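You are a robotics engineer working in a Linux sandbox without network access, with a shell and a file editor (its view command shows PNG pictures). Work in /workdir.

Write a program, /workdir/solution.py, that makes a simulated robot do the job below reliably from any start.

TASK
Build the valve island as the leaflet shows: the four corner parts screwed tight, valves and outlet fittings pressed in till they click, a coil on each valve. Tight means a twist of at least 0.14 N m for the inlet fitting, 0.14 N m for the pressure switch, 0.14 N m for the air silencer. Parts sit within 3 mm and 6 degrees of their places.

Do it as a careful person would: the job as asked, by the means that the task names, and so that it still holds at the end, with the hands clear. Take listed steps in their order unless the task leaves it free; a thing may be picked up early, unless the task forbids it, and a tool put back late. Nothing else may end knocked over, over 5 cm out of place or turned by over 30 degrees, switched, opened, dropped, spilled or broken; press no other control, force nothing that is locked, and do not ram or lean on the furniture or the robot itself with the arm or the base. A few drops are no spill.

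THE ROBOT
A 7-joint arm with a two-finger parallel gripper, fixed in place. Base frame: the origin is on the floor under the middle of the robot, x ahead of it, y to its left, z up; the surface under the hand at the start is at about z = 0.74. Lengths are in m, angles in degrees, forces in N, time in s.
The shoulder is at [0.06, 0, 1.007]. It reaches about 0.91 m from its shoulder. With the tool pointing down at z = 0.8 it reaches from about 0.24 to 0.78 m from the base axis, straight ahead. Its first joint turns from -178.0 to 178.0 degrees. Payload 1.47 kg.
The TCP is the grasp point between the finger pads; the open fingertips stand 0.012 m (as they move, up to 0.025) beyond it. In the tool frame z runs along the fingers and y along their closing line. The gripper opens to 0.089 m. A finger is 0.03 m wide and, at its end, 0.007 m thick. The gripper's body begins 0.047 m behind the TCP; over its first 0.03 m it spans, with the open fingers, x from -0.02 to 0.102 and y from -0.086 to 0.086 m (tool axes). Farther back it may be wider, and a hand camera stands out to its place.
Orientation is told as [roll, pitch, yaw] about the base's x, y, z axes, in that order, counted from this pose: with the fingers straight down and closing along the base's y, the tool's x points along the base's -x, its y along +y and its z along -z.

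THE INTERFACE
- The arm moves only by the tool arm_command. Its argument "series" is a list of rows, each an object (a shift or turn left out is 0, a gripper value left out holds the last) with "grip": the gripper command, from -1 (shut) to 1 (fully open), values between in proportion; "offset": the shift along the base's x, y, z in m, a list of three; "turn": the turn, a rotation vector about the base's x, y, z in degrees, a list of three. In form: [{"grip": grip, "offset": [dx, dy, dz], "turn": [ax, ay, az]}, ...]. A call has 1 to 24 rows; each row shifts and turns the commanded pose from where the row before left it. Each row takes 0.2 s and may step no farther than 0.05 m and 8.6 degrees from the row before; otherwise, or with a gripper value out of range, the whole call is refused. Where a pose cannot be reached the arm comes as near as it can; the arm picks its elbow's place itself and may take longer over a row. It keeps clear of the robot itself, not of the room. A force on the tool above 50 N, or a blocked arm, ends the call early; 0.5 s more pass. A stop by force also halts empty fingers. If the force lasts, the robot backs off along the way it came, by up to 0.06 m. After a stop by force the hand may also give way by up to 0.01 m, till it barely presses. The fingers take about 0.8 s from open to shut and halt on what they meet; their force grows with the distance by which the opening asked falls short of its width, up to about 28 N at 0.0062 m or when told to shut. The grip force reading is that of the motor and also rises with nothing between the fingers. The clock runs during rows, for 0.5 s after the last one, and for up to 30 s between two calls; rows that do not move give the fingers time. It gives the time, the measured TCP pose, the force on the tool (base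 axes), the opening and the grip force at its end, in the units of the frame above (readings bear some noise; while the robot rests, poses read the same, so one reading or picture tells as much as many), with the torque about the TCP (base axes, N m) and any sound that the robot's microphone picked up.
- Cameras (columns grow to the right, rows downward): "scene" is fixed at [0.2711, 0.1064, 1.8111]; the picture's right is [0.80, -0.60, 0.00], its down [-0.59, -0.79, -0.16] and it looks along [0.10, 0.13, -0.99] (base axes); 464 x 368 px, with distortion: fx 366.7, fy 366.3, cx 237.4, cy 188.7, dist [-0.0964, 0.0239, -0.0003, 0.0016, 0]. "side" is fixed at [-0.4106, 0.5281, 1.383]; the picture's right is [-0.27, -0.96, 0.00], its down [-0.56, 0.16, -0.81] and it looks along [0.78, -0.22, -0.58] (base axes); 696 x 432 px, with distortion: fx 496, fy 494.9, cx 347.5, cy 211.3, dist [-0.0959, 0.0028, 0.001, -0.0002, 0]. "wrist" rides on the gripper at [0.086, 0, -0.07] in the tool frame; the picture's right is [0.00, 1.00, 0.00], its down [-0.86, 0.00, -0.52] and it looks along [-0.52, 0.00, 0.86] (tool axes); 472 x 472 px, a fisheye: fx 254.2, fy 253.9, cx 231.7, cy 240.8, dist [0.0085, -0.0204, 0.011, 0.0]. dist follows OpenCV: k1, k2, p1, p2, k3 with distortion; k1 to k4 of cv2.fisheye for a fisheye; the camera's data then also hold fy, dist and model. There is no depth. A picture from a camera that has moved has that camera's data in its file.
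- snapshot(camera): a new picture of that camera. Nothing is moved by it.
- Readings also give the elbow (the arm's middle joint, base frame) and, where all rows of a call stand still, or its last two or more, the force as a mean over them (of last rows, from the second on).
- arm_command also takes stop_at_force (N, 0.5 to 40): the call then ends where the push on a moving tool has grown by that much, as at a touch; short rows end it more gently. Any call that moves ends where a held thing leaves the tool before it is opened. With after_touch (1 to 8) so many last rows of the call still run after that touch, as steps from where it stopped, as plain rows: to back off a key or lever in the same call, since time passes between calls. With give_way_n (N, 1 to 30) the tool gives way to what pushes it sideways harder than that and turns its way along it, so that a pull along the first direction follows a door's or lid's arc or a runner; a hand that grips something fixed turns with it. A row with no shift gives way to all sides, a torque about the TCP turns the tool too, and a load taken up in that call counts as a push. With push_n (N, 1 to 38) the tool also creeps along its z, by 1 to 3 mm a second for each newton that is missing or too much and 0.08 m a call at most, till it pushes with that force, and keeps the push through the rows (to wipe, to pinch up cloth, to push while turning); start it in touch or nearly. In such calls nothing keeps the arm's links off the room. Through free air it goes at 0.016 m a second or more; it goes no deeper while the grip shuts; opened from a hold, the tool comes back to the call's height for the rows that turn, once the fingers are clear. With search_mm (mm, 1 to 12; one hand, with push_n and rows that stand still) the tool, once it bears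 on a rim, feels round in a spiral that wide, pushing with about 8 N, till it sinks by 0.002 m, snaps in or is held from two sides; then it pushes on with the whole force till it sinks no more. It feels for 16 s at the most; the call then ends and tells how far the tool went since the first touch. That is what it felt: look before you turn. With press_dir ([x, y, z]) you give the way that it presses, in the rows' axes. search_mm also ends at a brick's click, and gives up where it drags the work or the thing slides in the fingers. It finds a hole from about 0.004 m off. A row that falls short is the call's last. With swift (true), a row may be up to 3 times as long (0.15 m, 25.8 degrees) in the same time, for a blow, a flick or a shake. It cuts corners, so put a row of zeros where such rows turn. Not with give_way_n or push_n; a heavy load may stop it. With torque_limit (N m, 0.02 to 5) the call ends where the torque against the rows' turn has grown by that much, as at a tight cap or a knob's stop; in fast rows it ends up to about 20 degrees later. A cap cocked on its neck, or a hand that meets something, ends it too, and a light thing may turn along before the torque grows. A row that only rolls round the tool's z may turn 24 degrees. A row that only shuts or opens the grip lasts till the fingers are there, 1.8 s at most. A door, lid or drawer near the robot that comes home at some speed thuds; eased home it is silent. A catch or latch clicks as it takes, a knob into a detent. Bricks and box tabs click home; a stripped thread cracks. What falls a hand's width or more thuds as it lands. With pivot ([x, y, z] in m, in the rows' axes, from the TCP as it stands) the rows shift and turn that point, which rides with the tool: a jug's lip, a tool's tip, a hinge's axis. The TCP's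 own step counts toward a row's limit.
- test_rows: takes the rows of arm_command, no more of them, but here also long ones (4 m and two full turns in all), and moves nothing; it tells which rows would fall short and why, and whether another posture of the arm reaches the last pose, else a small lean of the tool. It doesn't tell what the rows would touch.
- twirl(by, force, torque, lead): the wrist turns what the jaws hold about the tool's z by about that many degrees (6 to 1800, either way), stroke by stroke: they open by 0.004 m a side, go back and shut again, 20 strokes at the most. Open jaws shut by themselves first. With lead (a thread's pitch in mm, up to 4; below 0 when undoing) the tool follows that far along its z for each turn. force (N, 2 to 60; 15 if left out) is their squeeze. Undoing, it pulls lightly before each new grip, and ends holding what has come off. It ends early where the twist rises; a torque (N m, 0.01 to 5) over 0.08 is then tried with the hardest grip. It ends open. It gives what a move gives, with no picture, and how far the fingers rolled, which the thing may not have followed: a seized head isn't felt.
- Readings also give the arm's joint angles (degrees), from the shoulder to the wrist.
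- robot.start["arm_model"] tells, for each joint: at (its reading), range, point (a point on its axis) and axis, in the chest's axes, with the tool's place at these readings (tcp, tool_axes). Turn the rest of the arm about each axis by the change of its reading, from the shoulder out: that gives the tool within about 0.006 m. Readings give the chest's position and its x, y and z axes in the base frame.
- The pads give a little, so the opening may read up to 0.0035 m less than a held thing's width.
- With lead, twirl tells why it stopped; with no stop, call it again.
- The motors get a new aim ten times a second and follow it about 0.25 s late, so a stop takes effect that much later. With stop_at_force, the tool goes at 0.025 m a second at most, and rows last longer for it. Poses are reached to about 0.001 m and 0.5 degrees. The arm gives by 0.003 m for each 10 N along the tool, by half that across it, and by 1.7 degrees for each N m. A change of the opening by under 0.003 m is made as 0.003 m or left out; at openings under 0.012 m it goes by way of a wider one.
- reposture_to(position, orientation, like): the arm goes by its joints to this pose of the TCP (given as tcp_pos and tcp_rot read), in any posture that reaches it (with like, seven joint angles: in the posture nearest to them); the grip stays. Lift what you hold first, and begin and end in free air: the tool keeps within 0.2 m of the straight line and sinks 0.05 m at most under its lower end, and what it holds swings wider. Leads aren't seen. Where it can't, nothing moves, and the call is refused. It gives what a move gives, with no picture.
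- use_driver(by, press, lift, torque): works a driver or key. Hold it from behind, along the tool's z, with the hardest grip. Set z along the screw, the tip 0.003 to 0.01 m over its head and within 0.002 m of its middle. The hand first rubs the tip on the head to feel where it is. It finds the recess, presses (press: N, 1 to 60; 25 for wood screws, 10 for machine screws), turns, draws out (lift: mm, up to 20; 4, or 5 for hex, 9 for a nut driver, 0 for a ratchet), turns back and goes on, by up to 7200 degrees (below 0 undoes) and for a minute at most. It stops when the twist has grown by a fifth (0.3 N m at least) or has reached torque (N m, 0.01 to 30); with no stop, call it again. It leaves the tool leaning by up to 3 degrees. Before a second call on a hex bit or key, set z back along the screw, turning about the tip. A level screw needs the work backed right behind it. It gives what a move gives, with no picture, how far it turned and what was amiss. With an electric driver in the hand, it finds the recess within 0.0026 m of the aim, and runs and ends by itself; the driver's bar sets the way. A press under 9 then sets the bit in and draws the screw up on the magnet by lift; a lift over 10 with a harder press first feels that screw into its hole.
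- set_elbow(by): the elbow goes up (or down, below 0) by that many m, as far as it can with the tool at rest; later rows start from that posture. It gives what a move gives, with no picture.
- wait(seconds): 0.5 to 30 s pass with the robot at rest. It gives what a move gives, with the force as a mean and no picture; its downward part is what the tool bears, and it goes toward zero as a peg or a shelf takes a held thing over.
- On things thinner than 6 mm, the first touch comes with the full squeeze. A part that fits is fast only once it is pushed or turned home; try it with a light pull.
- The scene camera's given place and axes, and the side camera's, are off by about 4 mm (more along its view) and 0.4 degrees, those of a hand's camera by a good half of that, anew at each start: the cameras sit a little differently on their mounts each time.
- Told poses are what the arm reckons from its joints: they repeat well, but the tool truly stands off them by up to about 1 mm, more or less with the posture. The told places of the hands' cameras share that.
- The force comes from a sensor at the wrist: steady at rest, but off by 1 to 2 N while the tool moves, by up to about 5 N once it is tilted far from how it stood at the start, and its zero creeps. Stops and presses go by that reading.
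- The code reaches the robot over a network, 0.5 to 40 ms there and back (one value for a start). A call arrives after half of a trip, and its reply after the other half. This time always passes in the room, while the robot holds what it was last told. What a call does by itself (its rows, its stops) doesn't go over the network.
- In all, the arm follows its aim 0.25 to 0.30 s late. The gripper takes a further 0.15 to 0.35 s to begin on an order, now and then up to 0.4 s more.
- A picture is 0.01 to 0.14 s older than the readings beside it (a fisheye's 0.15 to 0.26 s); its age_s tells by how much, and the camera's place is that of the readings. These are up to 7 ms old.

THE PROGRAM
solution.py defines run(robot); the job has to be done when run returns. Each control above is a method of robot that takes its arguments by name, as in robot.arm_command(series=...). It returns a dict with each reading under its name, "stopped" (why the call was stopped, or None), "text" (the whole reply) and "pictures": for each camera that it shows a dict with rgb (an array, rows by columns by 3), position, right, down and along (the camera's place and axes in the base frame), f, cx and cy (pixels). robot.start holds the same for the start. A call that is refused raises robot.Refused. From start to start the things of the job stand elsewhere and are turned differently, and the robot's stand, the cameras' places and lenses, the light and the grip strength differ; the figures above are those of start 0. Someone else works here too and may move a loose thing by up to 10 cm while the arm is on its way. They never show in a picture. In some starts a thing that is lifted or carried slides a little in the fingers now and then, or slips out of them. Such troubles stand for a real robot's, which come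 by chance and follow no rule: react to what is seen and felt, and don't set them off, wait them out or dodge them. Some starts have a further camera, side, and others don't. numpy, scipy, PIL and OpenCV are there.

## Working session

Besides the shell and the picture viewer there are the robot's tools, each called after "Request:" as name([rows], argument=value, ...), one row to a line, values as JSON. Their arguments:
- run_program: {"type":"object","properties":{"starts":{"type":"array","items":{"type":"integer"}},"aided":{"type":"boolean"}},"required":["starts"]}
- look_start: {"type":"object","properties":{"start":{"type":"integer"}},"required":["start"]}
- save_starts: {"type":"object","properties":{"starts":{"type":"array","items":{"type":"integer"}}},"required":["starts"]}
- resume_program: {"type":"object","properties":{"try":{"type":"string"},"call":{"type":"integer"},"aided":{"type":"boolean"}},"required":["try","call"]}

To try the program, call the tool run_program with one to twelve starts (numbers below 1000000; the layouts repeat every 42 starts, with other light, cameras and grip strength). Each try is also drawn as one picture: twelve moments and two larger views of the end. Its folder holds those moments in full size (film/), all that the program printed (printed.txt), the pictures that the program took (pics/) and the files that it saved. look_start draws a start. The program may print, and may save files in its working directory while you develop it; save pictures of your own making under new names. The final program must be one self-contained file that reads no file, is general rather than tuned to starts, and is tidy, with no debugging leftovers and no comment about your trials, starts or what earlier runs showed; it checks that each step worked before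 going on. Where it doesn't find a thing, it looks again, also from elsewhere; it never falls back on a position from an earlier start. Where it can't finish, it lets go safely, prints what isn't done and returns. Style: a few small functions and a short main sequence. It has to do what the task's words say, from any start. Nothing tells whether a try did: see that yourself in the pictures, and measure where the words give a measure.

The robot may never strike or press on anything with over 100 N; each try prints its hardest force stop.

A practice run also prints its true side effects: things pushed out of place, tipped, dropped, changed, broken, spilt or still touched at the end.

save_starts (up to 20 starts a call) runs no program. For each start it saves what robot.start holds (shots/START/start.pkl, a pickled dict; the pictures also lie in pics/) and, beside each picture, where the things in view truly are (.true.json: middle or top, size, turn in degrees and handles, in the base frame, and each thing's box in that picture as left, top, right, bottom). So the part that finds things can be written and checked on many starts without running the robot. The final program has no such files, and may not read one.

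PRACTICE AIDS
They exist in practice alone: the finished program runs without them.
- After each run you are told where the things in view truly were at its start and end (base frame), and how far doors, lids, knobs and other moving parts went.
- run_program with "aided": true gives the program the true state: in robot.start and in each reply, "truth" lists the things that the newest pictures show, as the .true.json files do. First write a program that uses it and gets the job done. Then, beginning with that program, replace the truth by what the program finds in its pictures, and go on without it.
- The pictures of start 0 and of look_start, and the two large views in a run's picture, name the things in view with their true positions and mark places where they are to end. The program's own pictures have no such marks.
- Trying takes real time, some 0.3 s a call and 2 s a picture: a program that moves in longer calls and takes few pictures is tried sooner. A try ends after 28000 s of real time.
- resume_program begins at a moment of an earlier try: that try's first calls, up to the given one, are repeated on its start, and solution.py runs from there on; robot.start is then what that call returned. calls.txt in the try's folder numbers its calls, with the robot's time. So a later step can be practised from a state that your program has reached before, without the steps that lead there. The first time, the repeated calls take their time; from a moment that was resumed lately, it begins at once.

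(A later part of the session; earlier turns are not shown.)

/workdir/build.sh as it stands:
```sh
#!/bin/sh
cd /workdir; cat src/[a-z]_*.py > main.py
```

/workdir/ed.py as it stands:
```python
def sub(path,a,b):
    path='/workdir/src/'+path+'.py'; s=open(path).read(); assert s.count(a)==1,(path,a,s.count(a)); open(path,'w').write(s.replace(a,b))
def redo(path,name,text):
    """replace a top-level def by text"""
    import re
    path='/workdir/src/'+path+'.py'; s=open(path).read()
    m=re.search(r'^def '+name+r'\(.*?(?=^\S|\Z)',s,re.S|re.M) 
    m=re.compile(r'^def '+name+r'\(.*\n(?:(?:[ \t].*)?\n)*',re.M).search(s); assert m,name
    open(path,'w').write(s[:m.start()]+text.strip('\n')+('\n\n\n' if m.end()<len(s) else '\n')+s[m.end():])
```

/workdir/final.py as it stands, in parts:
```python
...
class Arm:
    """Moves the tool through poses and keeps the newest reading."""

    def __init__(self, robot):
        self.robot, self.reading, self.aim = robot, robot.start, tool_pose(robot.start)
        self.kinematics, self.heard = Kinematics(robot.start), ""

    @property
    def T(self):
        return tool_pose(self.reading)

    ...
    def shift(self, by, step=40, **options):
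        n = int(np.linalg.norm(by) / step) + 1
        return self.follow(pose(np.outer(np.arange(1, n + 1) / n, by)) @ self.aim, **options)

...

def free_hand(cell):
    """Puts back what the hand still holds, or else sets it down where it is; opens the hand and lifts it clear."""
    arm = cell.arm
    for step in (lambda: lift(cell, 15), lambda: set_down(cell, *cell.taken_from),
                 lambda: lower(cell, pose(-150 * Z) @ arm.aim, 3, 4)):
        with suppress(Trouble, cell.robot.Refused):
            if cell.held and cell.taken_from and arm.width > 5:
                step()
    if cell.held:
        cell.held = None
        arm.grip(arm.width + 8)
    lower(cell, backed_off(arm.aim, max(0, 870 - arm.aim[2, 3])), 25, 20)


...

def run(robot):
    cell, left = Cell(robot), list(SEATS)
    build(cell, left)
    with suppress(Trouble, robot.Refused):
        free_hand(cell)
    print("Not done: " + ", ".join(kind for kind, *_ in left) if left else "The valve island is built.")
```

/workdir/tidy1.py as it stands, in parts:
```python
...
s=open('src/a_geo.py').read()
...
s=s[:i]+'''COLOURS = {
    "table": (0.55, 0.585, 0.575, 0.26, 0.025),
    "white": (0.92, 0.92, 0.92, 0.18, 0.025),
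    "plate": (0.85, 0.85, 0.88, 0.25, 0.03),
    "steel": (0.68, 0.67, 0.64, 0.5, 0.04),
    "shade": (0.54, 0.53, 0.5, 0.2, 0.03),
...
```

```bash
cd /workdir && python3 - <<'EOF'
from ed import *
sub('g_job','''        free_hand(cell)
    print("Not done''','''        free_hand(cell)
        cell.arm.shift(80 * Z)
    print("Not done''')
sub('g_job','''def run(robot):
''','''def run(robot):
    """Builds the valve island, takes the hand clear and says what, if anything, is left undone."""
''')
sub('d_arm','''    """Moves the tool through poses and keeps the newest reading."""
''','''    """Moves the tool through poses and keeps the newest reading and the sounds heard."""
''')
EOF
./mkfinal.sh; echo; cp final.py solution.py; grep -n "log(\|DEV\|open(\|pickle\|truth\|print(" solution.py; grep -n "#" solution.py | grep -v -- "-----" | cut -c1-150; sed -n '/^# -* mounting/,$p' solution.py
```

```text
unused top ['run', '_']
unused methods []
unused attrs set()
1720 lines; longest 120 ; triple blanks 0 ; longest functions [(23, 'outline_score'), (24, 'grasps_along'), (27, 'enter'), (30, 'fit'), (34, 'match_edges'), (39, 'take')]
3 2; 3 2; 3 3; 3 3; 3 2; 3 2; 3 3; 3 2; 3 3; 3 2; 3 3; 
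385:        red, _, blue = np.log(view.sample(pixels) + 0.05).T
471:        light = np.log(cv2.GaussianBlur(view.rgb.mean(2), (0, 0), 1.5) + 9)
513:    orange_side, blue_side = np.log((red + 0.05) / (blue + 0.05)).reshape(2, -1).mean(1)
557:    light, scores = np.log(rgb + 0.05).astype(np.float32), []
558:    for wanted, (shade, hue) in zip(np.log(PALETTE + 0.05), SHADING):
563:        scores.append(float(np.log(abs(np.linalg.det(axes)))) - 0.5 * np.einsum("...k,...k", error, error))
1008:    tint = np.log(rgb / np.median(rgb.reshape(-1, 3), 0))
1708:            print(f"Looking round again: {trouble}.")
1719:    print("Not done: " + ", ".join(kind for kind, *_ in left) if left else "The valve island is built.")
88:# Colours as fractions of a tray's white, then how widely their brightness and their hue vary.
408:# How far a fit may shift and turn a thing: a slab on the table, a loose part, a part in the jaws.
1166:# By family: the stretch of a part that takes the pads, and how far down it the fingertips reach for mounting.
1171:# T is the tool's pose in the part's frame; a square grasp meets two faces flat, so the part keeps its pose in the jaws.
1516:# In the leaflet's order: the kind of part and the place of its lower end in the manifold's frame.
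1526:# By family: the height over its seat at which a part first touches and below which it is in, the push and the twist.
# ---------------------------------------------------------------- mounting

# In the leaflet's order: the kind of part and the place of its lower end in the manifold's frame.
SEATS = [
    ("silencer", -113, 40, -SUNK), ("silencer", 113, 40, -SUNK),
    ("inlet", -113, -40, -SUNK), ("switch", 113, -40, -SUNK),
    *[("orange fitting", x, 52, -SUNK) for x in STATIONS],
    *[(f"{colour} valve", x, 0, -SUNK) for colour, x in zip(("green", "white", "green", "red"), STATIONS)],
    *[("coil", x, 12, 33.5) for x in STATIONS],
    *[("blue fitting", x, -52, -SUNK) for x in STATIONS],
]

# By family: the height over its seat at which a part first touches and below which it is in, the push and the twist.
ENTRY = {"fitting": (8, 5, 5, 5), "valve": (9, 7.3, 11, 0.5), "coil": (26.5, 14, 5, 5)}
THREAD_ENTRY = (9, 8, 5, 5)


def locate_manifold(cell, views):
    """Fits the manifold to its rings in close views."""
    manifold = cell.manifold
    before, manifold.T = manifold.T, pose(manifold.T[:3, 3] * [1, 1, 0] + (TABLE + 27) * Z, manifold.T[:3, :3])
    load = [Thing("hand", view.hand.T @ cell.held.T, cell.held.shape) for view in views[-1:] if cell.held]
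    quality = fit(manifold, views, cell.things(manifold) + load, (3, 3, 0.7, 0, 0, 1.5), (5, 2, 1.5, 1.5), RING_PIECES)
    if quality < 0.4:
        manifold.T = before
        raise Trouble("the manifold is not where it was")


def off_seat(cell, T, seat):
    return (T - cell.manifold.T @ seat)[:3, 3]


def height(cell, seat):
    """How far the held part stands above its seat."""
    return off_seat(cell, cell.arm.T @ cell.held.T, seat)[2]


def is_at(cell, part, seat):
    """Whether a part stands upright in or on a seat."""
    return part.T[2, 2] > 0.98 and np.hypot(*off_seat(cell, part.T, seat)[:2]) < 3.5


def enter(cell, seat):
    """Brings the held part over its seat and lets it slide into the mouth."""
    arm, (touch, inside, force, twist) = cell.arm, ENTRY.get(cell.held.family, THREAD_ENTRY)

    def above(h):
        return pose(h * Z) @ cell.manifold.T @ seat @ np.linalg.inv(cell.held.T)

    polar = to_polar(above(0))
    locate_manifold(cell, [cell.look(spot(cell.manifold.T, seat[:3, 3] * [0.7, 0.7, 0]), 165, polar[0] + polar[3])])
    cell.go([above(touch + 25)])
    lower(cell, above(touch + 5), 4)
    for offset in (0, 0), (0, 0), (-1.8, 0), (1.8, 0), (0, 1.5), (0, -1.5), (-3.6, 0), (3.6, 0):
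        view = cell.snap()
        locate_manifold(cell, [view])
        look_in_hand(cell, view)
        arm.settle()
        lower(cell, above(touch + 2) @ pose([*offset, 0]), 4)
        arm.push(force, twist)
        if inside - 1 < height(cell, seat) < touch - 1:
            arm.push(force + 3, twist)
        if -5 < height(cell, seat) < inside:
            return
        arm.push(1)
        if is_caught(cell, max(3, touch + 7 - height(cell, seat))):
            return
        arm.aim = arm.T
    raise Trouble(f"the {cell.held.kind} did not go in")


def press_home(cell):
    """Presses ever harder till the part clicks; gives whether it did."""
    for force in (24, 31, 38):
        cell.arm.push(force)
        if cell.arm.heard:
            break
    cell.arm.push(2)
    return "snap" in cell.arm.heard or "click" in cell.arm.heard


def screw_tight(cell):
    """Turns the part on till the twist is well over the 0.14 N m asked for."""
    for _ in range(4):
        stopped = cell.arm.call("twirl", by=1800, force=20, torque=0.2, lead=2.0)
        if "torque" in stopped:
            return
    raise Trouble(f"the {cell.held.kind} did not come tight")


def check_seated(cell, part, seat):
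    """Looks whether a part that has been let go sits in its seat, if need be from a second place."""
    for view in (cell.snap, lambda: cell.look(spot(cell.manifold.T, seat[:3, 3] * [0.4, -0.6, 0]), 170)):
        views = [view()]
        locate_manifold(cell, views)
        part.T = cell.manifold.T @ seat
        quality = fit(part, views, [cell.table, *cell.things(part)], (0.3, 0.3, 4, 0.5, 0.5, 0.5), (5, 2, 1.5))
        if quality > 0.25 and abs(off_seat(cell, part.T, seat)[2]) < 3.3:
            return
    raise Trouble(f"the {part.kind} is not seated")


def fetch(cell, kind, seat):
    """Grasps a part of a kind by its top, first standing it up on a tray or clearing its neighbours where need be."""
    cleared = []
    for _ in range(14):
        parts = [part for part in cell.parts if part.kind == kind]
        parts.sort(key=lambda part: (not is_at(cell, part, seat), -round(part.T[2, 2], 1)))
        if not parts:
            raise Trouble(f"no {kind} was found")
        distances = {other: min(np.linalg.norm(other.middle - part.middle) for part in parts)
                     for other in cell.parts if other not in parts + cleared}
        for part in parts + [other for other in sorted(distances, key=distances.get) if distances[other] < 75]:
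            grasp, places = plan_move(cell, part, seat if part in parts else None)
            if grasp:
                break
        else:
            raise Trouble(f"no {kind} lies where the fingers can take it")
        if take(cell, part, grasp):
            if not places:
                return part, grasp
            lift(cell)
            moved = set_down(cell, places, grasp)
            cleared += [moved] if moved.kind != kind else []
    raise Trouble(f"no {kind} could be stood up")


def mount(cell, kind, at):
    """Mounts a part of a kind at a place of the manifold."""
    seat = pose(at)
    part, grasp = fetch(cell, kind, seat)
    cell.arm.heard = ""
    fast = is_at(cell, part, seat) and is_caught(cell, 9)
    if not fast:
        lift(cell)
        seat = seat_poses(cell, part, grasp, seat)[0]
        enter(cell, seat)
    cell.taken_from = None
    if part.family in ("valve", "fitting"):
        if not (press_home(cell) or fast):
            raise Trouble(f"the {kind} did not click")
    elif part.family == "coil":
        cell.arm.push(8)
    else:
        screw_tight(cell)
    part = let_go(cell, grasp.width + 7)
    check_seated(cell, part, seat)
    cell.parts.remove(part)
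    cell.manifold.shape = cell.manifold.shape.plus(part.shape, at)


# ---------------------------------------------------------------- the job


def free_hand(cell):
    """Puts back what the hand still holds, or else sets it down where it is; opens the hand and lifts it clear."""
    arm = cell.arm
    for step in (lambda: lift(cell, 15), lambda: set_down(cell, *cell.taken_from),
                 lambda: lower(cell, pose(-150 * Z) @ arm.aim, 3, 4)):
        with suppress(Trouble, cell.robot.Refused):
            if cell.held and cell.taken_from and arm.width > 5:
                step()
    if cell.held:
        cell.held = None
        arm.grip(arm.width + 8)
    lower(cell, backed_off(arm.aim, max(0, 870 - arm.aim[2, 3])), 25, 20)


def look_round(cell, wanted):
    """Finds the furniture and the wanted parts."""
    arm = cell.arm
    if cell.calibrated:
        views = find_furniture(cell, to_polar(cell.manifold.T)[0])
    else:
        azimuth = work_azimuth(cell.robot.snapshot(camera="scene")["pictures"]["scene"])
        arm.shift(Z * max(0, 1070 - arm.T[2, 3]))
        arm.repost(from_polar([azimuth, 410, 1090, 90, 0, 0]))
        views = find_furniture(cell, azimuth)
        calibrate(cell, views)
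    survey(cell, wanted, views)


def build(cell, left):
    """Mounts the parts one by one, striking them off the list; after a mishap it looks round anew and tries again."""
    mishaps, known = 0, False
    while left and mishaps < 8:
        try:
            if not known:
                free_hand(cell)
                look_round(cell, [kind for kind, *_ in left])
            mount(cell, left[0][0], left[0][1:])
            left.pop(0)
            mishaps, known = 0, True
        except Exception as trouble:
            print(f"Looking round again: {trouble}.")
            mishaps, known = mishaps + 1, False


def run(robot):
    """Builds the valve island, takes the hand clear and says what, if anything, is left undone."""
    cell, left = Cell(robot), list(SEATS)
    build(cell, left)
    with suppress(Trouble, robot.Refused):
        free_hand(cell)
        cell.arm.shift(80 * Z)
    print("Not done: " + ", ".join(kind for kind, *_ in left) if left else "The valve island is built.")
```

```bash
cd /workdir && python3 - <<'EOF'
from ed import *
sub('g_job','cell.arm.shift(80 * Z)','cell.arm.shift(Z * max(0, 950 - cell.arm.aim[2, 3]))')
EOF
./mkfinal.sh; echo; cp final.py solution.py; python3 -c "
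import importlib.util as u; s=u.spec_from_file_location('s','/workdir/solution.py'); m=u.module_from_spec(s); s.loader.exec_module(m); print('imports ok', len(m.SEATS))"; md5sum solution.py
```

```text
unused top ['run', '_']
unused methods []
unused attrs set()
1720 lines; longest 120 ; triple blanks 0 ; longest functions [(23, 'outline_score'), (24, 'grasps_along'), (27, 'enter'), (30, 'fit'), (34, 'match_edges'), (39, 'take')]
3 2; 3 2; 3 3; 3 3; 3 2; 3 2; 3 3; 3 2; 3 3; 3 2; 3 3; 
imports ok 20
ce768a3eddf36677e2a5a4835a6fc4b6  solution.py
```

Request:
run_program(starts=[455,456,457,458,460,461,84081,84069,84073,84053,84061,84059])

```text
start 455: the program ran to its end; ended at 1839 s after 779 calls; force stops 0; side effects: none; picture: runs/030_start455/film.png
truly, at the start (base frame, m): valve manifold middle [0.433, 0.115, 0.753], turned 158.0 degrees; solenoid coil middle [0.447, 0.305, 0.767], turned -162.0 degrees; solenoid coil middle [0.422, 0.454, 0.767], turned 108.0 degrees; solenoid coil middle [0.293, 0.329, 0.751], turned 77.0 degrees; solenoid coil middle [0.344, 0.281, 0.767], turned 38.0 degrees; air valve middle [0.496, 0.51, 0.781], turned -85.0 degrees; outlet fitting middle [0.357, -0.09, 0.761], turned -90.0 degrees; outlet fitting middle [0.417, -0.09, 0.761], turned -90.0 degrees; air valve middle [0.506, 0.391, 0.781], turned -85.0 degrees; outlet fitting middle [0.297, -0.075, 0.747], turned 96.0 degrees; outlet fitting middle [0.417, -0.15, 0.761], turned -90.0 degrees; air valve middle [0.501, 0.451, 0.781], turned -85.0 degrees; outlet fitting middle [0.29, -0.107, 0.747], turned -107.0 degrees; outlet fitting middle [0.417, -0.21, 0.761], turned -90.0 degrees; air valve middle [0.512, 0.331, 0.781], turned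 -85.0 degrees; outlet fitting middle [0.357, -0.27, 0.761], turned -90.0 degrees
truly, at the end (base frame, m): valve manifold middle [0.433, 0.115, 0.753], turned 158.0 degrees; solenoid coil middle [0.487, 0.08, 0.812], turned -98.0 degrees; solenoid coil middle [0.409, 0.112, 0.812], turned 55.0 degrees; solenoid coil middle [0.37, 0.128, 0.812], turned 53.0 degrees; solenoid coil middle [0.448, 0.096, 0.812], turned 94.0 degrees; air valve middle [0.413, 0.123, 0.793], turned 158.0 degrees; outlet fitting middle [0.511, 0.14, 0.773], turned 141.0 degrees; outlet fitting middle [0.433, 0.059, 0.773], turned -30.0 degrees; air valve middle [0.452, 0.107, 0.793], turned 158.0 degrees; outlet fitting middle [0.394, 0.187, 0.773], turned 165.0 degrees; outlet fitting middle [0.472, 0.043, 0.773], turned 56.0 degrees; air valve middle [0.491, 0.092, 0.793], turned 158.0 degrees; outlet fitting middle [0.433, 0.171, 0.773], turned -175.0 degrees; outlet fitting middle [0.355, 0.09, 0.773], turned -66.0 degrees; air valve middle [0.374, 0.139, 0.792], turned 158.0 degrees; outlet fitting middle [0.472, 0.155, 0.773], turned -178.0 degrees
Looking round again: the part slipped out of the jaws.
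Looking round again: the fingers met something beside the part.
Looking round again: the fingers met something beside the part.
Looking round again: no blue fitting was found.
The valve island is built.

start 456: the program ran to its end; ended at 1684 s after 704 calls; force stops 0; side effects: none; picture: runs/030_start456/film.png
truly, at the start (base frame, m): valve manifold middle [0.334, 0.422, 0.753], turned 66.0 degrees; solenoid coil middle [0.001, 0.586, 0.767], turned -176.0 degrees; solenoid coil middle [0.194, 0.581, 0.767], turned 113.0 degrees; solenoid coil middle [0.153, 0.467, 0.751], turned 79.0 degrees; solenoid coil middle [0.087, 0.515, 0.767], turned 32.0 degrees; air valve middle [0.103, 0.756, 0.781], turned -43.0 degrees; outlet fitting middle [0.422, 0.224, 0.761], turned -45.0 degrees; outlet fitting middle [0.465, 0.266, 0.761], turned -45.0 degrees; air valve middle [0.191, 0.675, 0.781], turned -43.0 degrees; outlet fitting middle [0.437, 0.116, 0.747], turned -33.0 degrees; outlet fitting middle [0.507, 0.224, 0.761], turned -45.0 degrees; air valve middle [0.147, 0.715, 0.781], turned -43.0 degrees; outlet fitting middle [0.507, 0.139, 0.761], turned -45.0 degrees; outlet fitting middle [0.549, 0.182, 0.761], turned -45.0 degrees; air valve middle [0.235, 0.634, 0.781], turned -43.0 degrees; outlet fitting middle [0.549, 0.097, 0.761], turned -45.0 degrees
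truly, at the end (base frame, m): valve manifold middle [0.334, 0.421, 0.753], turned 66.0 degrees; solenoid coil middle [0.331, 0.446, 0.812], turned 24.0 degrees; solenoid coil middle [0.297, 0.368, 0.812], turned 102.0 degrees; solenoid coil middle [0.348, 0.484, 0.812], turned 43.0 degrees; solenoid coil middle [0.314, 0.407, 0.812], turned 81.0 degrees; air valve middle [0.308, 0.364, 0.793], turned 66.0 degrees; outlet fitting middle [0.373, 0.381, 0.773], turned 161.0 degrees; outlet fitting middle [0.278, 0.423, 0.773], turned 19.0 degrees; air valve middle [0.326, 0.402, 0.793], turned 66.0 degrees; outlet fitting middle [0.407, 0.458, 0.773], turned -24.0 degrees; outlet fitting middle [0.295, 0.462, 0.773], turned -20.0 degrees; air valve middle [0.342, 0.441, 0.793], turned 66.0 degrees; outlet fitting middle [0.356, 0.343, 0.773], turned -175.0 degrees; outlet fitting middle [0.261, 0.385, 0.773], turned 61.0 degrees; air valve middle [0.36, 0.479, 0.793], turned 66.0 degrees; outlet fitting middle [0.39, 0.42, 0.773], turned -145.0 degrees
The valve island is built.

start 457: the program ran to its end; ended at 1843 s after 775 calls; force stops 0; side effects: none; picture: runs/030_start457/film.png
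truly, at the start (base frame, m): valve manifold middle [0.401, 0.412, 0.753], turned 180.0 degrees; solenoid coil middle [0.266, 0.558, 0.767], turned 163.0 degrees; solenoid coil middle [0.267, 0.497, 0.751], turned -140.0 degrees; solenoid coil middle [0.141, 0.552, 0.767], turned 92.0 degrees; solenoid coil middle [0.234, 0.596, 0.767], turned 150.0 degrees; air valve middle [0.174, 0.757, 0.781], turned -46.0 degrees; outlet fitting middle [0.499, 0.208, 0.761], turned -44.0 degrees; outlet fitting middle [0.54, 0.251, 0.761], turned -44.0 degrees; air valve middle [0.258, 0.671, 0.781], turned -46.0 degrees; outlet fitting middle [0.542, 0.166, 0.761], turned -44.0 degrees; outlet fitting middle [0.52, 0.096, 0.747], turned 22.0 degrees; air valve middle [0.216, 0.714, 0.781], turned -46.0 degrees; outlet fitting middle [0.585, 0.125, 0.761], turned -44.0 degrees; outlet fitting middle [0.588, 0.029, 0.747], turned -4.0 degrees; air valve middle [0.3, 0.628, 0.781], turned -46.0 degrees; outlet fitting middle [0.629, 0.083, 0.761], turned -44.0 degrees
truly, at the end (base frame, m): valve manifold middle [0.401, 0.412, 0.753], turned -180.0 degrees; solenoid coil middle [0.379, 0.4, 0.812], turned -122.0 degrees; solenoid coil middle [0.338, 0.4, 0.812], turned -42.0 degrees; solenoid coil middle [0.464, 0.401, 0.812], turned -177.0 degrees; solenoid coil middle [0.422, 0.4, 0.812], turned -144.0 degrees; air valve middle [0.464, 0.412, 0.793], turned -180.0 degrees; outlet fitting middle [0.38, 0.464, 0.773], turned -134.0 degrees; outlet fitting middle [0.464, 0.36, 0.773], turned 71.0 degrees; air valve middle [0.422, 0.412, 0.793], turned -180.0 degrees; outlet fitting middle [0.464, 0.464, 0.773], turned -129.0 degrees; outlet fitting middle [0.338, 0.36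, 0.773], turned -29.0 degrees; air valve middle [0.38, 0.412, 0.793], turned -180.0 degrees; outlet fitting middle [0.422, 0.464, 0.773], turned -133.0 degrees; outlet fitting middle [0.38, 0.36, 0.773], turned -66.0 degrees; air valve middle [0.338, 0.412, 0.793], turned -180.0 degrees; outlet fitting middle [0.338, 0.464, 0.773], turned -118.0 degrees
Looking round again: the part slipped out of the jaws.
Looking round again: the part slipped out of the jaws.
The valve island is built.

start 458: the program ran to its end; ended at 2160 s after 917 calls; force stops 0; side effects: none; picture: runs/030_start458/film.png
truly, at the start (base frame, m): valve manifold middle [0.464, 0.062, 0.753], turned -3.0 degrees; solenoid coil middle [0.318, 0.346, 0.767], turned -55.0 degrees; solenoid coil middle [0.317, 0.39, 0.767], turned -123.0 degrees; solenoid coil middle [0.404, 0.23, 0.767], turned 77.0 degrees; solenoid coil middle [0.313, 0.291, 0.767], turned 56.0 degrees; air valve middle [0.47, 0.393, 0.781], turned -87.0 degrees; outlet fitting middle [0.357, -0.19, 0.761], turned -90.0 degrees; outlet fitting middle [0.417, -0.19, 0.761], turned -90.0 degrees; air valve middle [0.476, 0.273, 0.781], turned -87.0 degrees; outlet fitting middle [0.293, -0.198, 0.747], turned 72.0 degrees; outlet fitting middle [0.474, -0.136, 0.747], turned -47.0 degrees; air valve middle [0.473, 0.333, 0.781], turned -87.0 degrees; outlet fitting middle [0.357, -0.31, 0.761], turned -90.0 degrees; outlet fitting middle [0.417, -0.31, 0.761], turned -90.0 degrees; air valve middle [0.479, 0.213, 0.781], turned -87.0 degrees; outlet fitting middle [0.296, -0.341, 0.747], turned -179.0 degrees
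truly, at the end (base frame, m): valve manifold middle [0.463, 0.062, 0.753], turned -2.0 degrees; solenoid coil middle [0.527, 0.071, 0.812], turned 148.0 degrees; solenoid coil middle [0.443, 0.075, 0.812], turned -101.0 degrees; solenoid coil middle [0.4, 0.077, 0.812], turned -96.0 degrees; solenoid coil middle [0.485, 0.074, 0.812], turned 9.0 degrees; air valve middle [0.4, 0.065, 0.792], turned -2.0 degrees; outlet fitting middle [0.44, 0.011, 0.773], turned -106.0 degrees; outlet fitting middle [0.487, 0.113, 0.773], turned 77.0 degrees; air valve middle [0.442, 0.063, 0.793], turned -2.0 degrees; outlet fitting middle [0.524, 0.007, 0.773], turned -82.0 degrees; outlet fitting middle [0.528, 0.111, 0.773], turned 16.0 degrees; air valve middle [0.484, 0.061, 0.793], turned -2.0 degrees; outlet fitting middle [0.398, 0.012, 0.773], turned 136.0 degrees; outlet fitting middle [0.445, 0.114, 0.773], turned 115.0 degrees; air valve middle [0.526, 0.059, 0.792], turned -2.0 degrees; outlet fitting middle [0.482, 0.009, 0.773], turned -96.0 degrees
Looking round again: the part slipped out of the jaws.
Looking round again: the part slipped out of the jaws.
Looking round again: the part slipped out of the jaws.
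The valve island is built.

start 460: the program ran to its end; ended at 1833 s after 767 calls; force stops 0; side effects: none; picture: runs/030_start460/film.png
truly, at the start (base frame, m): valve manifold middle [0.433, 0.403, 0.753], turned -135.0 degrees; solenoid coil middle [0.089, 0.571, 0.767], turned -114.0 degrees; solenoid coil middle [0.132, 0.599, 0.767], turned -136.0 degrees; solenoid coil middle [0.262, 0.42, 0.751], turned 62.0 degrees; solenoid coil middle [0.195, 0.483, 0.767], turned 12.0 degrees; air valve middle [0.207, 0.716, 0.781], turned -45.0 degrees; outlet fitting middle [0.515, 0.17, 0.761], turned -45.0 degrees; outlet fitting middle [0.557, 0.212, 0.761], turned -45.0 degrees; air valve middle [0.373, 0.539, 0.756], turned -47.0 degrees; outlet fitting middle [0.557, 0.127, 0.761], turned -45.0 degrees; outlet fitting middle [0.599, 0.169, 0.761], turned -45.0 degrees; air valve middle [0.249, 0.673, 0.781], turned -45.0 degrees; outlet fitting middle [0.599, 0.084, 0.761], turned -45.0 degrees; outlet fitting middle [0.642, 0.127, 0.761], turned -45.0 degrees; air valve middle [0.434, 0.58, 0.751], turned 38.0 degrees; outlet fitting middle [0.641, 0.042, 0.761], turned -45.0 degrees
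truly, at the end (base frame, m): valve manifold middle [0.433, 0.403, 0.753], turned -135.0 degrees; solenoid coil middle [0.426, 0.379, 0.812], turned -46.0 degrees; solenoid coil middle [0.396, 0.35, 0.812], turned -35.0 degrees; solenoid coil middle [0.457, 0.409, 0.812], turned -98.0 degrees; solenoid coil middle [0.486, 0.439, 0.812], turned 179.0 degrees; air valve middle [0.418, 0.388, 0.792], turned -135.0 degrees; outlet fitting middle [0.381, 0.425, 0.773], turned -22.0 degrees; outlet fitting middle [0.425, 0.321, 0.773], turned 93.0 degrees; air valve middle [0.448, 0.417, 0.793], turned -135.0 degrees; outlet fitting middle [0.441, 0.484, 0.773], turned -46.0 degrees; outlet fitting middle [0.484, 0.38, 0.773], turned 174.0 degrees; air valve middle [0.478, 0.447, 0.792], turned -135.0 degrees; outlet fitting middle [0.411, 0.454, 0.773], turned -44.0 degrees; outlet fitting middle [0.454, 0.351, 0.773], turned -9.0 degrees; air valve middle [0.388, 0.359, 0.792], turned -135.0 degrees; outlet fitting middle [0.351, 0.395, 0.773], turned -154.0 degrees
Looking round again: the part slipped out of the jaws.
Looking round again: the part slipped out of the jaws.
The valve island is built.

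start 461: the program ran to its end; ended at 1816 s after 783 calls; force stops 0; side effects: none; picture: runs/030_start461/film.png
truly, at the start (base frame, m): valve manifold middle [0.425, 0.044, 0.753], turned 13.0 degrees; solenoid coil middle [0.447, 0.302, 0.767], turned 10.0 degrees; solenoid coil middle [0.437, 0.215, 0.767], turned -53.0 degrees; solenoid coil middle [0.274, 0.257, 0.751], turned 101.0 degrees; solenoid coil middle [0.433, 0.344, 0.767], turned -41.0 degrees; air valve middle [0.501, 0.405, 0.781], turned -88.0 degrees; outlet fitting middle [0.357, -0.19, 0.761], turned -90.0 degrees; outlet fitting middle [0.417, -0.19, 0.761], turned -90.0 degrees; air valve middle [0.504, 0.285, 0.781], turned -88.0 degrees; outlet fitting middle [0.295, -0.356, 0.747], turned 63.0 degrees; outlet fitting middle [0.417, -0.25, 0.761], turned -90.0 degrees; air valve middle [0.502, 0.345, 0.781], turned -88.0 degrees; outlet fitting middle [0.293, -0.261, 0.747], turned 60.0 degrees; outlet fitting middle [0.417, -0.31, 0.761], turned -90.0 degrees; air valve middle [0.506, 0.225, 0.781], turned -88.0 degrees; outlet fitting middle [0.357, -0.37, 0.761], turned -90.0 degrees
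truly, at the end (base frame, m): valve manifold middle [0.424, 0.044, 0.753], turned 13.0 degrees; solenoid coil middle [0.442, 0.06, 0.812], turned -66.0 degrees; solenoid coil middle [0.401, 0.051, 0.812], turned -30.0 degrees; solenoid coil middle [0.484, 0.07, 0.812], turned 106.0 degrees; solenoid coil middle [0.36, 0.042, 0.812], turned -22.0 degrees; air valve middle [0.363, 0.03, 0.792], turned 13.0 degrees; outlet fitting middle [0.375, -0.021, 0.773], turned 114.0 degrees; outlet fitting middle [0.351, 0.08, 0.773], turned -21.0 degrees; air valve middle [0.404, 0.039, 0.793], turned 13.0 degrees; outlet fitting middle [0.498, 0.007, 0.773], turned 36.0 degrees; outlet fitting middle [0.392, 0.09, 0.773], turned -40.0 degrees; air valve middle [0.445, 0.048, 0.793], turned 13.0 degrees; outlet fitting middle [0.457, -0.002, 0.773], turned 97.0 degrees; outlet fitting middle [0.433, 0.099, 0.773], turned -81.0 degrees; air valve middle [0.486, 0.058, 0.793], turned 13.0 degrees; outlet fitting middle [0.416, -0.012, 0.773], turned 123.0 degrees
Looking round again: the part slipped out of the jaws.
Looking round again: the part slipped out of the jaws.
Looking round again: the part slipped out of the jaws.
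The valve island is built.

start 84081: the program ran to its end; ended at 1582 s after 671 calls; force stops 0; side effects: none; picture: runs/030_start84081/film.png
truly, at the start (base frame, m): valve manifold middle [0.477, 0.109, 0.753], turned 15.0 degrees; solenoid coil middle [0.417, 0.425, 0.767], turned -67.0 degrees; solenoid coil middle [0.407, 0.361, 0.767], turned -95.0 degrees; solenoid coil middle [0.369, 0.42, 0.767], turned -63.0 degrees; solenoid coil middle [0.387, 0.469, 0.767], turned 62.0 degrees; air valve middle [0.528, 0.471, 0.781], turned -89.0 degrees; outlet fitting middle [0.401, -0.147, 0.761], turned -89.0 degrees; outlet fitting middle [0.461, -0.145, 0.761], turned -89.0 degrees; air valve middle [0.531, 0.351, 0.781], turned -89.0 degrees; outlet fitting middle [0.335, -0.173, 0.747], turned 124.0 degrees; outlet fitting middle [0.462, -0.205, 0.761], turned -89.0 degrees; air valve middle [0.53, 0.411, 0.781], turned -89.0 degrees; outlet fitting middle [0.404, -0.267, 0.761], turned -89.0 degrees; outlet fitting middle [0.341, -0.277, 0.747], turned -71.0 degrees; air valve middle [0.532, 0.291, 0.781], turned -89.0 degrees; outlet fitting middle [0.405, -0.327, 0.761], turned -89.0 degrees
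truly, at the end (base frame, m): valve manifold middle [0.477, 0.109, 0.753], turned 15.0 degrees; solenoid coil middle [0.412, 0.105, 0.812], turned -121.0 degrees; solenoid coil middle [0.494, 0.127, 0.812], turned 104.0 degrees; solenoid coil middle [0.453, 0.116, 0.812], turned -134.0 degrees; solenoid coil middle [0.534, 0.138, 0.812], turned -101.0 degrees; air valve middle [0.497, 0.115, 0.793], turned 15.0 degrees; outlet fitting middle [0.47, 0.054, 0.773], turned 22.0 degrees; outlet fitting middle [0.443, 0.154, 0.773], turned -135.0 degrees; air valve middle [0.456, 0.104, 0.793], turned 15.0 degrees; outlet fitting middle [0.551, 0.075, 0.773], turned 41.0 degrees; outlet fitting middle [0.403, 0.144, 0.773], turned -103.0 degrees; air valve middle [0.416, 0.093, 0.793], turned 15.0 degrees; outlet fitting middle [0.429, 0.043, 0.773], turned 15.0 degrees; outlet fitting middle [0.524, 0.176, 0.773], turned 97.0 degrees; air valve middle [0.538, 0.126, 0.793], turned 15.0 degrees; outlet fitting middle [0.51, 0.065, 0.773], turned 66.0 degrees
Looking round again: the part slipped out of the jaws.
Looking round again: the orange fitting was not grasped as planned.
The valve island is built.

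start 84069: the program ran to its end; ended at 2150 s after 920 calls; force stops 0; side effects: none; picture: runs/030_start84069/film.png
truly, at the start (base frame, m): valve manifold middle [0.344, 0.343, 0.753], turned -129.0 degrees; solenoid coil middle [0.035, 0.559, 0.767], turned 30.0 degrees; solenoid coil middle [0.139, 0.485, 0.767], turned 47.0 degrees; solenoid coil middle [0.042, 0.452, 0.767], turned -150.0 degrees; solenoid coil middle [0.151, 0.368, 0.751], turned -41.0 degrees; air valve middle [0.108, 0.66, 0.781], turned -50.0 degrees; outlet fitting middle [0.422, 0.153, 0.761], turned -45.0 degrees; outlet fitting middle [0.465, 0.196, 0.761], turned -45.0 degrees; air valve middle [0.184, 0.567, 0.781], turned -50.0 degrees; outlet fitting middle [0.465, 0.111, 0.761], turned -45.0 degrees; outlet fitting middle [0.507, 0.153, 0.761], turned -45.0 degrees; air valve middle [0.146, 0.613, 0.781], turned -50.0 degrees; outlet fitting middle [0.507, 0.068, 0.761], turned -45.0 degrees; outlet fitting middle [0.549, 0.111, 0.761], turned -45.0 degrees; air valve middle [0.222, 0.521, 0.781], turned -50.0 degrees; outlet fitting middle [0.465, 0.023, 0.747], turned -147.0 degrees
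truly, at the end (base frame, m): valve manifold middle [0.344, 0.343, 0.753], turned -129.0 degrees; solenoid coil middle [0.339, 0.319, 0.812], turned 135.0 degrees; solenoid coil middle [0.393, 0.384, 0.812], turned -42.0 degrees; solenoid coil middle [0.367, 0.352, 0.812], turned 93.0 degrees; solenoid coil middle [0.313, 0.286, 0.812], turned -111.0 degrees; air valve middle [0.33, 0.327, 0.793], turned -129.0 degrees; outlet fitting middle [0.317, 0.392, 0.773], turned -22.0 degrees; outlet fitting middle [0.371, 0.294, 0.773], turned 165.0 degrees; air valve middle [0.357, 0.359, 0.792], turned -129.0 degrees; outlet fitting middle [0.29, 0.359, 0.773], turned 38.0 degrees; outlet fitting middle [0.397, 0.326, 0.773], turned -150.0 degrees; air valve middle [0.384, 0.391, 0.793], turned -129.0 degrees; outlet fitting middle [0.343, 0.424, 0.773], turned 13.0 degrees; outlet fitting middle [0.424, 0.359, 0.773], turned -132.0 degrees; air valve middle [0.304, 0.294, 0.792], turned -129.0 degrees; outlet fitting middle [0.263, 0.327, 0.773], turned 2.0 degrees
Looking round again: the part slipped out of the jaws.
Looking round again: the part slipped out of the jaws.
Looking round again: the part slipped out of the jaws.
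Looking round again: the part slipped out of the jaws.
Looking round again: the part slipped out of the jaws.
Looking round again: the part slipped out of the jaws.
The valve island is built.

start 84073: the program ran to its end; ended at 1425 s after 595 calls; force stops 0; side effects: none; picture: runs/030_start84073/film.png
truly, at the start (base frame, m): valve manifold middle [0.348, 0.442, 0.753], turned -41.0 degrees; solenoid coil middle [0.076, 0.485, 0.767], turned -83.0 degrees; solenoid coil middle [0.043, 0.524, 0.767], turned 138.0 degrees; solenoid coil middle [-0.077, 0.59, 0.767], turned 4.0 degrees; solenoid coil middle [0.02, 0.68, 0.767], turned -38.0 degrees; air valve middle [0.065, 0.716, 0.781], turned -45.0 degrees; outlet fitting middle [0.382, 0.167, 0.761], turned -42.0 degrees; outlet fitting middle [0.422, 0.211, 0.761], turned -42.0 degrees; air valve middle [0.15, 0.631, 0.781], turned -45.0 degrees; outlet fitting middle [0.426, 0.127, 0.761], turned -42.0 degrees; outlet fitting middle [0.466, 0.172, 0.761], turned -42.0 degrees; air valve middle [0.129, 0.418, 0.751], turned 41.0 degrees; outlet fitting middle [0.454, 0.018, 0.747], turned 107.0 degrees; outlet fitting middle [0.511, 0.132, 0.761], turned -42.0 degrees; air valve middle [0.192, 0.588, 0.781], turned -45.0 degrees; outlet fitting middle [0.516, 0.047, 0.761], turned -42.0 degrees
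truly, at the end (base frame, m): valve manifold middle [0.348, 0.441, 0.753], turned -41.0 degrees; solenoid coil middle [0.339, 0.465, 0.812], turned -167.0 degrees; solenoid coil middle [0.308, 0.493, 0.812], turned 49.0 degrees; solenoid coil middle [0.404, 0.409, 0.812], turned 60.0 degrees; solenoid coil middle [0.372, 0.437, 0.812], turned 46.0 degrees; air valve middle [0.3, 0.483, 0.793], turned -41.0 degrees; outlet fitting middle [0.298, 0.416, 0.773], turned 22.0 degrees; outlet fitting middle [0.398, 0.467, 0.773], turned 171.0 degrees; air valve middle [0.332, 0.455, 0.793], turned -41.0 degrees; outlet fitting middle [0.266, 0.444, 0.773], turned 38.0 degrees; outlet fitting middle [0.366, 0.494, 0.773], turned -79.0 degrees; air valve middle [0.364, 0.428, 0.793], turned -41.0 degrees; outlet fitting middle [0.361, 0.361, 0.773], turned 47.0 degrees; outlet fitting middle [0.334, 0.522, 0.773], turned -77.0 degrees; air valve middle [0.395, 0.4, 0.793], turned -41.0 degrees; outlet fitting middle [0.329, 0.388, 0.773], turned 71.0 degrees
The valve island is built.

start 84053: the program ran to its end; ended at 1789 s after 738 calls; force stops 0; side effects: none; picture: runs/030_start84053/film.png
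truly, at the start (base frame, m): valve manifold middle [0.397, 0.442, 0.753], turned -41.0 degrees; solenoid coil middle [0.076, 0.602, 0.767], turned 44.0 degrees; solenoid coil middle [0.023, 0.61, 0.767], turned 26.0 degrees; solenoid coil middle [0.112, 0.646, 0.767], turned 135.0 degrees; solenoid coil middle [0.219, 0.64, 0.767], turned -45.0 degrees; air valve middle [0.136, 0.716, 0.781], turned -45.0 degrees; outlet fitting middle [0.458, 0.189, 0.761], turned -45.0 degrees; outlet fitting middle [0.5, 0.231, 0.761], turned -45.0 degrees; air valve middle [0.193, 0.412, 0.751], turned -140.0 degrees; outlet fitting middle [0.5, 0.146, 0.761], turned -45.0 degrees; outlet fitting middle [0.542, 0.189, 0.761], turned -45.0 degrees; air valve middle [0.178, 0.673, 0.781], turned -45.0 degrees; outlet fitting middle [0.542, 0.104, 0.761], turned -45.0 degrees; outlet fitting middle [0.502, 0.056, 0.747], turned -147.0 degrees; air valve middle [0.263, 0.588, 0.781], turned -45.0 degrees; outlet fitting middle [0.585, 0.061, 0.761], turned -45.0 degrees
truly, at the end (base frame, m): valve manifold middle [0.397, 0.442, 0.753], turned -41.0 degrees; solenoid coil middle [0.42, 0.438, 0.812], turned -110.0 degrees; solenoid coil middle [0.389, 0.465, 0.812], turned -139.0 degrees; solenoid coil middle [0.452, 0.41, 0.812], turned -160.0 degrees; solenoid coil middle [0.357, 0.493, 0.812], turned -59.0 degrees; air valve middle [0.413, 0.428, 0.793], turned -41.0 degrees; outlet fitting middle [0.378, 0.389, 0.773], turned 114.0 degrees; outlet fitting middle [0.447, 0.467, 0.773], turned -141.0 degrees; air valve middle [0.381, 0.456, 0.793], turned -41.0 degrees; outlet fitting middle [0.347, 0.417, 0.773], turned 82.0 degrees; outlet fitting middle [0.415, 0.495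, 0.773], turned -18.0 degrees; air valve middle [0.349, 0.484, 0.793], turned -41.0 degrees; outlet fitting middle [0.315, 0.444, 0.773], turned 79.0 degrees; outlet fitting middle [0.478, 0.44, 0.773], turned 164.0 degrees; air valve middle [0.444, 0.401, 0.793], turned -41.0 degrees; outlet fitting middle [0.41, 0.361, 0.773], turned 136.0 degrees
The valve island is built.

start 84061: the program ran to its end; ended at 1974 s after 810 calls; force stops 0; side effects: none; picture: runs/030_start84061/film.png
truly, at the start (base frame, m): valve manifold middle [0.467, 0.12, 0.753], turned -90.0 degrees; solenoid coil middle [0.347, 0.344, 0.767], turned 23.0 degrees; solenoid coil middle [0.403, 0.475, 0.767], turned 119.0 degrees; solenoid coil middle [0.424, 0.399, 0.767], turned -67.0 degrees; solenoid coil middle [0.387, 0.267, 0.751], turned 31.0 degrees; air valve middle [0.486, 0.515, 0.781], turned -91.0 degrees; outlet fitting middle [0.294, -0.182, 0.747], turned -82.0 degrees; outlet fitting middle [0.417, -0.09, 0.761], turned -90.0 degrees; air valve middle [0.485, 0.395, 0.781], turned -91.0 degrees; outlet fitting middle [0.357, -0.15, 0.761], turned -90.0 degrees; outlet fitting middle [0.466, -0.035, 0.747], turned 36.0 degrees; air valve middle [0.31, 0.254, 0.751], turned 148.0 degrees; outlet fitting middle [0.357, -0.21, 0.761], turned -90.0 degrees; outlet fitting middle [0.293, -0.094, 0.747], turned 167.0 degrees; air valve middle [0.588, 0.266, 0.751], turned 55.0 degrees; outlet fitting middle [0.357, -0.27, 0.761], turned -90.0 degrees
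truly, at the end (base frame, m): valve manifold middle [0.466, 0.12, 0.753], turned -91.0 degrees; solenoid coil middle [0.478, 0.141, 0.812], turned -13.0 degrees; solenoid coil middle [0.478, 0.098, 0.812], turned -62.0 degrees; solenoid coil middle [0.478, 0.183, 0.812], turned -89.0 degrees; solenoid coil middle [0.477, 0.056, 0.812], turned -87.0 degrees; air valve middle [0.467, 0.183, 0.793], turned -91.0 degrees; outlet fitting middle [0.413, 0.057, 0.773], turned 49.0 degrees; outlet fitting middle [0.518, 0.182, 0.773], turned -64.0 degrees; air valve middle [0.466, 0.141, 0.793], turned -91.0 degrees; outlet fitting middle [0.414, 0.183, 0.773], turned 23.0 degrees; outlet fitting middle [0.517, 0.098, 0.773], turned 153.0 degrees; air valve middle [0.466, 0.099, 0.793], turned -91.0 degrees; outlet fitting middle [0.414, 0.141, 0.773], turned 43.0 degrees; outlet fitting middle [0.517, 0.056, 0.773], turned -38.0 degrees; air valve middle [0.465, 0.057, 0.793], turned -91.0 degrees; outlet fitting middle [0.413, 0.099, 0.773], turned 91.0 degrees
Looking round again: the part slipped out of the jaws.
The valve island is built.

start 84059: the program ran to its end; ended at 1836 s after 702 calls; force stops 0; side effects: none; picture: runs/030_start84059/film.png
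truly, at the start (base frame, m): valve manifold middle [0.44, -0.084, 0.753], turned -25.0 degrees; solenoid coil middle [0.44, 0.233, 0.767], turned -176.0 degrees; solenoid coil middle [0.359, 0.153, 0.767], turned 71.0 degrees; solenoid coil middle [0.324, 0.325, 0.767], turned -38.0 degrees; solenoid coil middle [0.508, 0.058, 0.751], turned -102.0 degrees; air valve middle [0.502, 0.31, 0.781], turned -90.0 degrees; outlet fitting middle [0.291, -0.297, 0.747], turned 36.0 degrees; outlet fitting middle [0.464, -0.229, 0.747], turned -82.0 degrees; air valve middle [0.436, 0.053, 0.751], turned -28.0 degrees; outlet fitting middle [0.357, -0.35, 0.761], turned -90.0 degrees; outlet fitting middle [0.417, -0.35, 0.761], turned -90.0 degrees; air valve middle [0.502, 0.25, 0.781], turned -90.0 degrees; outlet fitting middle [0.357, -0.41, 0.761], turned -90.0 degrees; outlet fitting middle [0.417, -0.41, 0.761], turned -90.0 degrees; air valve middle [0.502, 0.13, 0.781], turned -90.0 degrees; outlet fitting middle [0.291, -0.482, 0.747], turned -138.0 degrees
truly, at the end (base frame, m): valve manifold middle [0.44, -0.085, 0.753], turned -25.0 degrees; solenoid coil middle [0.44, 0.233, 0.767], turned -176.0 degrees; solenoid coil middle [0.359, 0.153, 0.767], turned 71.0 degrees; solenoid coil middle [0.324, 0.325, 0.767], turned -38.0 degrees; solenoid coil middle [0.508, 0.058, 0.751], turned -102.0 degrees; air valve middle [0.383, -0.058, 0.793], turned -25.0 degrees; outlet fitting middle [0.291, -0.297, 0.747], turned 36.0 degrees; outlet fitting middle [0.519, -0.064, 0.773], turned 38.0 degrees; air valve middle [0.421, -0.076, 0.793], turned -25.0 degrees; outlet fitting middle [0.357, -0.35, 0.761], turned -90.0 degrees; outlet fitting middle [0.405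, -0.011, 0.773], turned 167.0 degrees; air valve middle [0.603, 0.136, 0.761], turned 180.0 degrees; outlet fitting middle [0.357, -0.41, 0.761], turned -90.0 degrees; outlet fitting middle [0.443, -0.029, 0.773], turned 132.0 degrees; air valve middle [0.501, 0.13, 0.781], turned -89.0 degrees; outlet fitting middle [0.291, -0.482, 0.747], turned -138.0 degrees
Looking round again: the part slipped out of the jaws.
Looking round again: the part slipped out of the jaws.
Looking round again: the part slipped out of the jaws.
Looking round again: no green valve lies where the fingers can take it.
Looking round again: no green valve lies where the fingers can take it.
Looking round again: no green valve lies where the fingers can take it.
Looking round again: no green valve lies where the fingers can take it.
Looking round again: no green valve lies where the fingers can take it.
Looking round again: no green valve lies where the fingers can take it.
Looking round again: no green valve lies where the fingers can take it.
Looking round again: no green valve lies where the fingers can take it.
Not done: green valve, red valve, coil, coil, coil, coil, blue fitting, blue fitting, blue fitting, blue fitting
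```

View /workdir/runs/030_start84059/film.png

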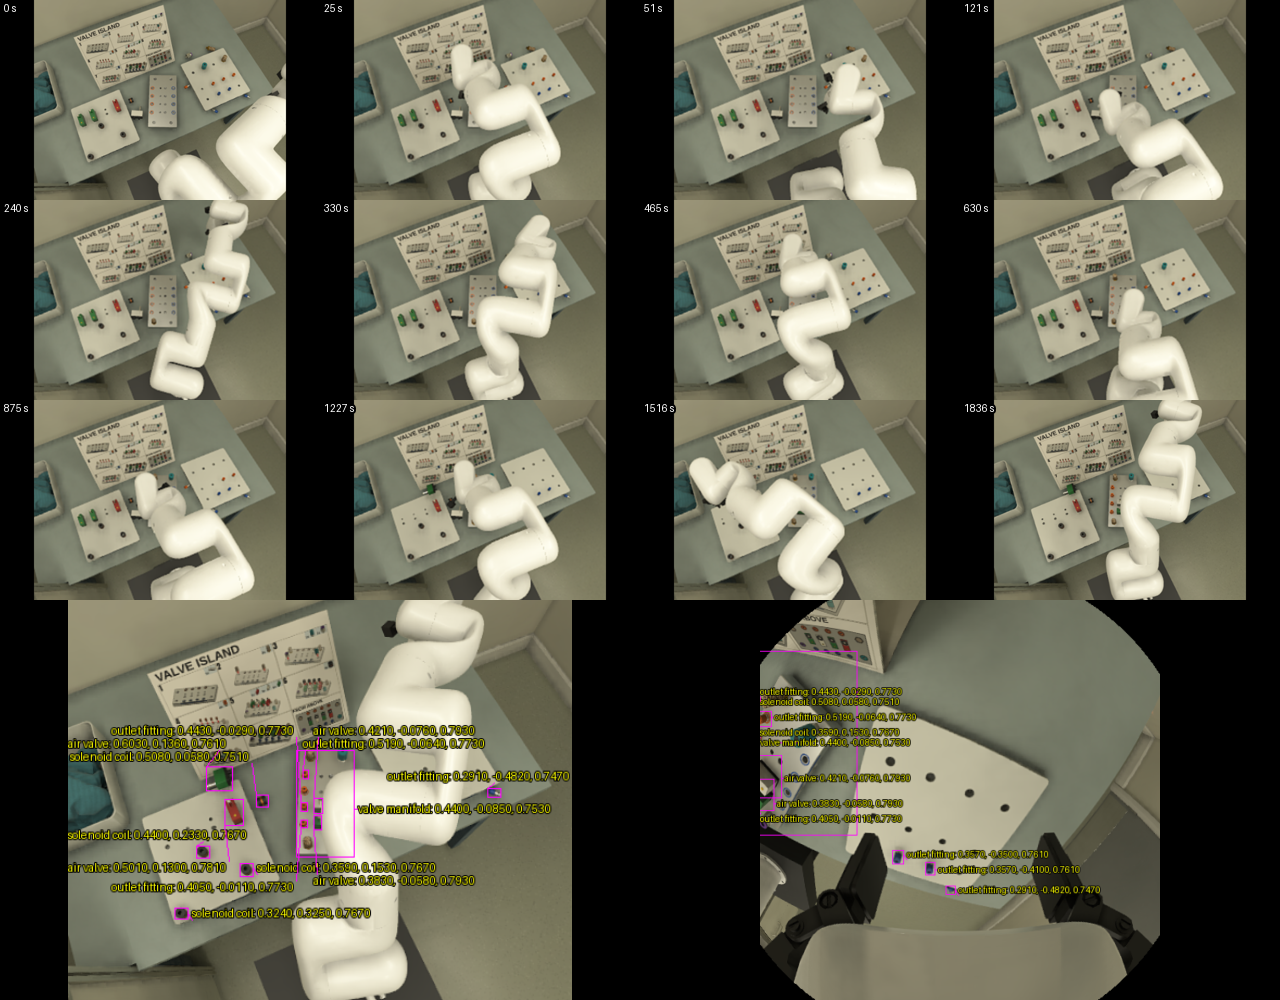

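```bash
cd /workdir; ls runs/030_start84059/pics | wc -l; ls runs/030_start84059/pics | tail -12; awk '{print $1,$2,$4}' runs/030_start84059/calls.txt | sed -n '395,480p' | tr '\n' ';'; cat runs/030_start84059/pics/$(ls runs/030_start84059/pics | grep json | tail -1)
```

```text
482
734_wrist.json
734_wrist.png
736_wrist.json
736_wrist.png
738_wrist.json
738_wrist.png
742_wrist.json
742_wrist.png
744_wrist.json
744_wrist.png
746_wrist.json
746_wrist.png
395 1105.0 arm_command;396 1105.1 snapshot;397 1106.9 arm_command;398 1107.0 snapshot;399 1114.5 arm_command;400 1114.6 snapshot;401 1116.7 arm_command;402 1116.8 snapshot;403 1119.1 arm_command;404 1119.2 snapshot;405 1121.0 arm_command;406 1121.1 snapshot;407 1123.1 arm_command;408 1123.1 snapshot;409 1125.1 arm_command;410 1125.2 snapshot;411 1127.3 arm_command;412 1127.3 snapshot;413 1129.6 arm_command;414 1129.7 snapshot;415 1164.9 arm_command;416 1165.0 snapshot;417 1166.4 arm_command;418 1166.5 snapshot;419 1170.3 arm_command;420 1172.7 arm_command;421 1173.9 arm_command;422 1174.9 arm_command;423 1174.9 snapshot;424 1177.2 arm_command;425 1181.3 arm_command;426 1181.4 snapshot;427 1183.9 arm_command;428 1185.8 arm_command;429 1185.8 snapshot;430 1187.8 arm_command;431 1191.5 arm_command;432 1194.1 arm_command;433 1196.7 arm_command;434 1197.9 arm_command;435 1198.9 arm_command;436 1201.7 arm_command;437 1201.8 snapshot;438 1227.2 arm_command;439 1227.3 snapshot;440 1228.7 arm_command;441 1228.8 snapshot;442 1234.8 arm_command;443 1237.2 arm_command;444 1239.2 arm_command;445 1240.1 arm_command;446 1240.2 snapshot;447 1242.4 arm_command;448 1245.3 arm_command;449 1247.2 arm_command;450 1249.6 arm_command;451 1250.8 arm_command;452 1251.8 arm_command;453 1254.5 arm_command;454 1267.1 arm_command;455 1267.2 snapshot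;456 1269.2 arm_command;457 1269.3 snapshot;458 1274.3 arm_command;459 1276.7 arm_command;460 1278.4 arm_command;461 1279.4 arm_command;462 1279.5 snapshot;463 1281.7 arm_command;464 1287.0 arm_command;465 1288.7 set_elbow;466 1289.9 arm_command;467 1289.9 snapshot;468 1292.4 arm_command;469 1294.7 arm_command;470 1295.8 arm_command;471 1296.8 arm_command;472 1299.6 arm_command;473 1305.0 arm_command;474 1305.0 snapshot;475 1306.5 arm_command;476 1306.6 snapshot;477 1312.0 arm_command;478 1314.4 arm_command;479 1315.6 arm_command;480 1316.6 arm_command;{"position": [0.6434, -0.331, 1.0012], "right": [0.4233, -0.906, 0.0002], "down": [-0.7751, -0.362, 0.5178], "along": [-0.469, -0.2193, -0.8555], "f": 254.2, "cx": 231.7, "cy": 240.8, "fy": 253.9, "dist": [0.0085, -0.0204, 0.011, 0.0], "model": "fisheye", "age_s": 0.194}
```

Request:
save_starts(starts=[84059])

```text
shots/84059: start.pkl, pics/000_scene.true.json, pics/000_wrist.true.json, pics/000_side.true.json
```

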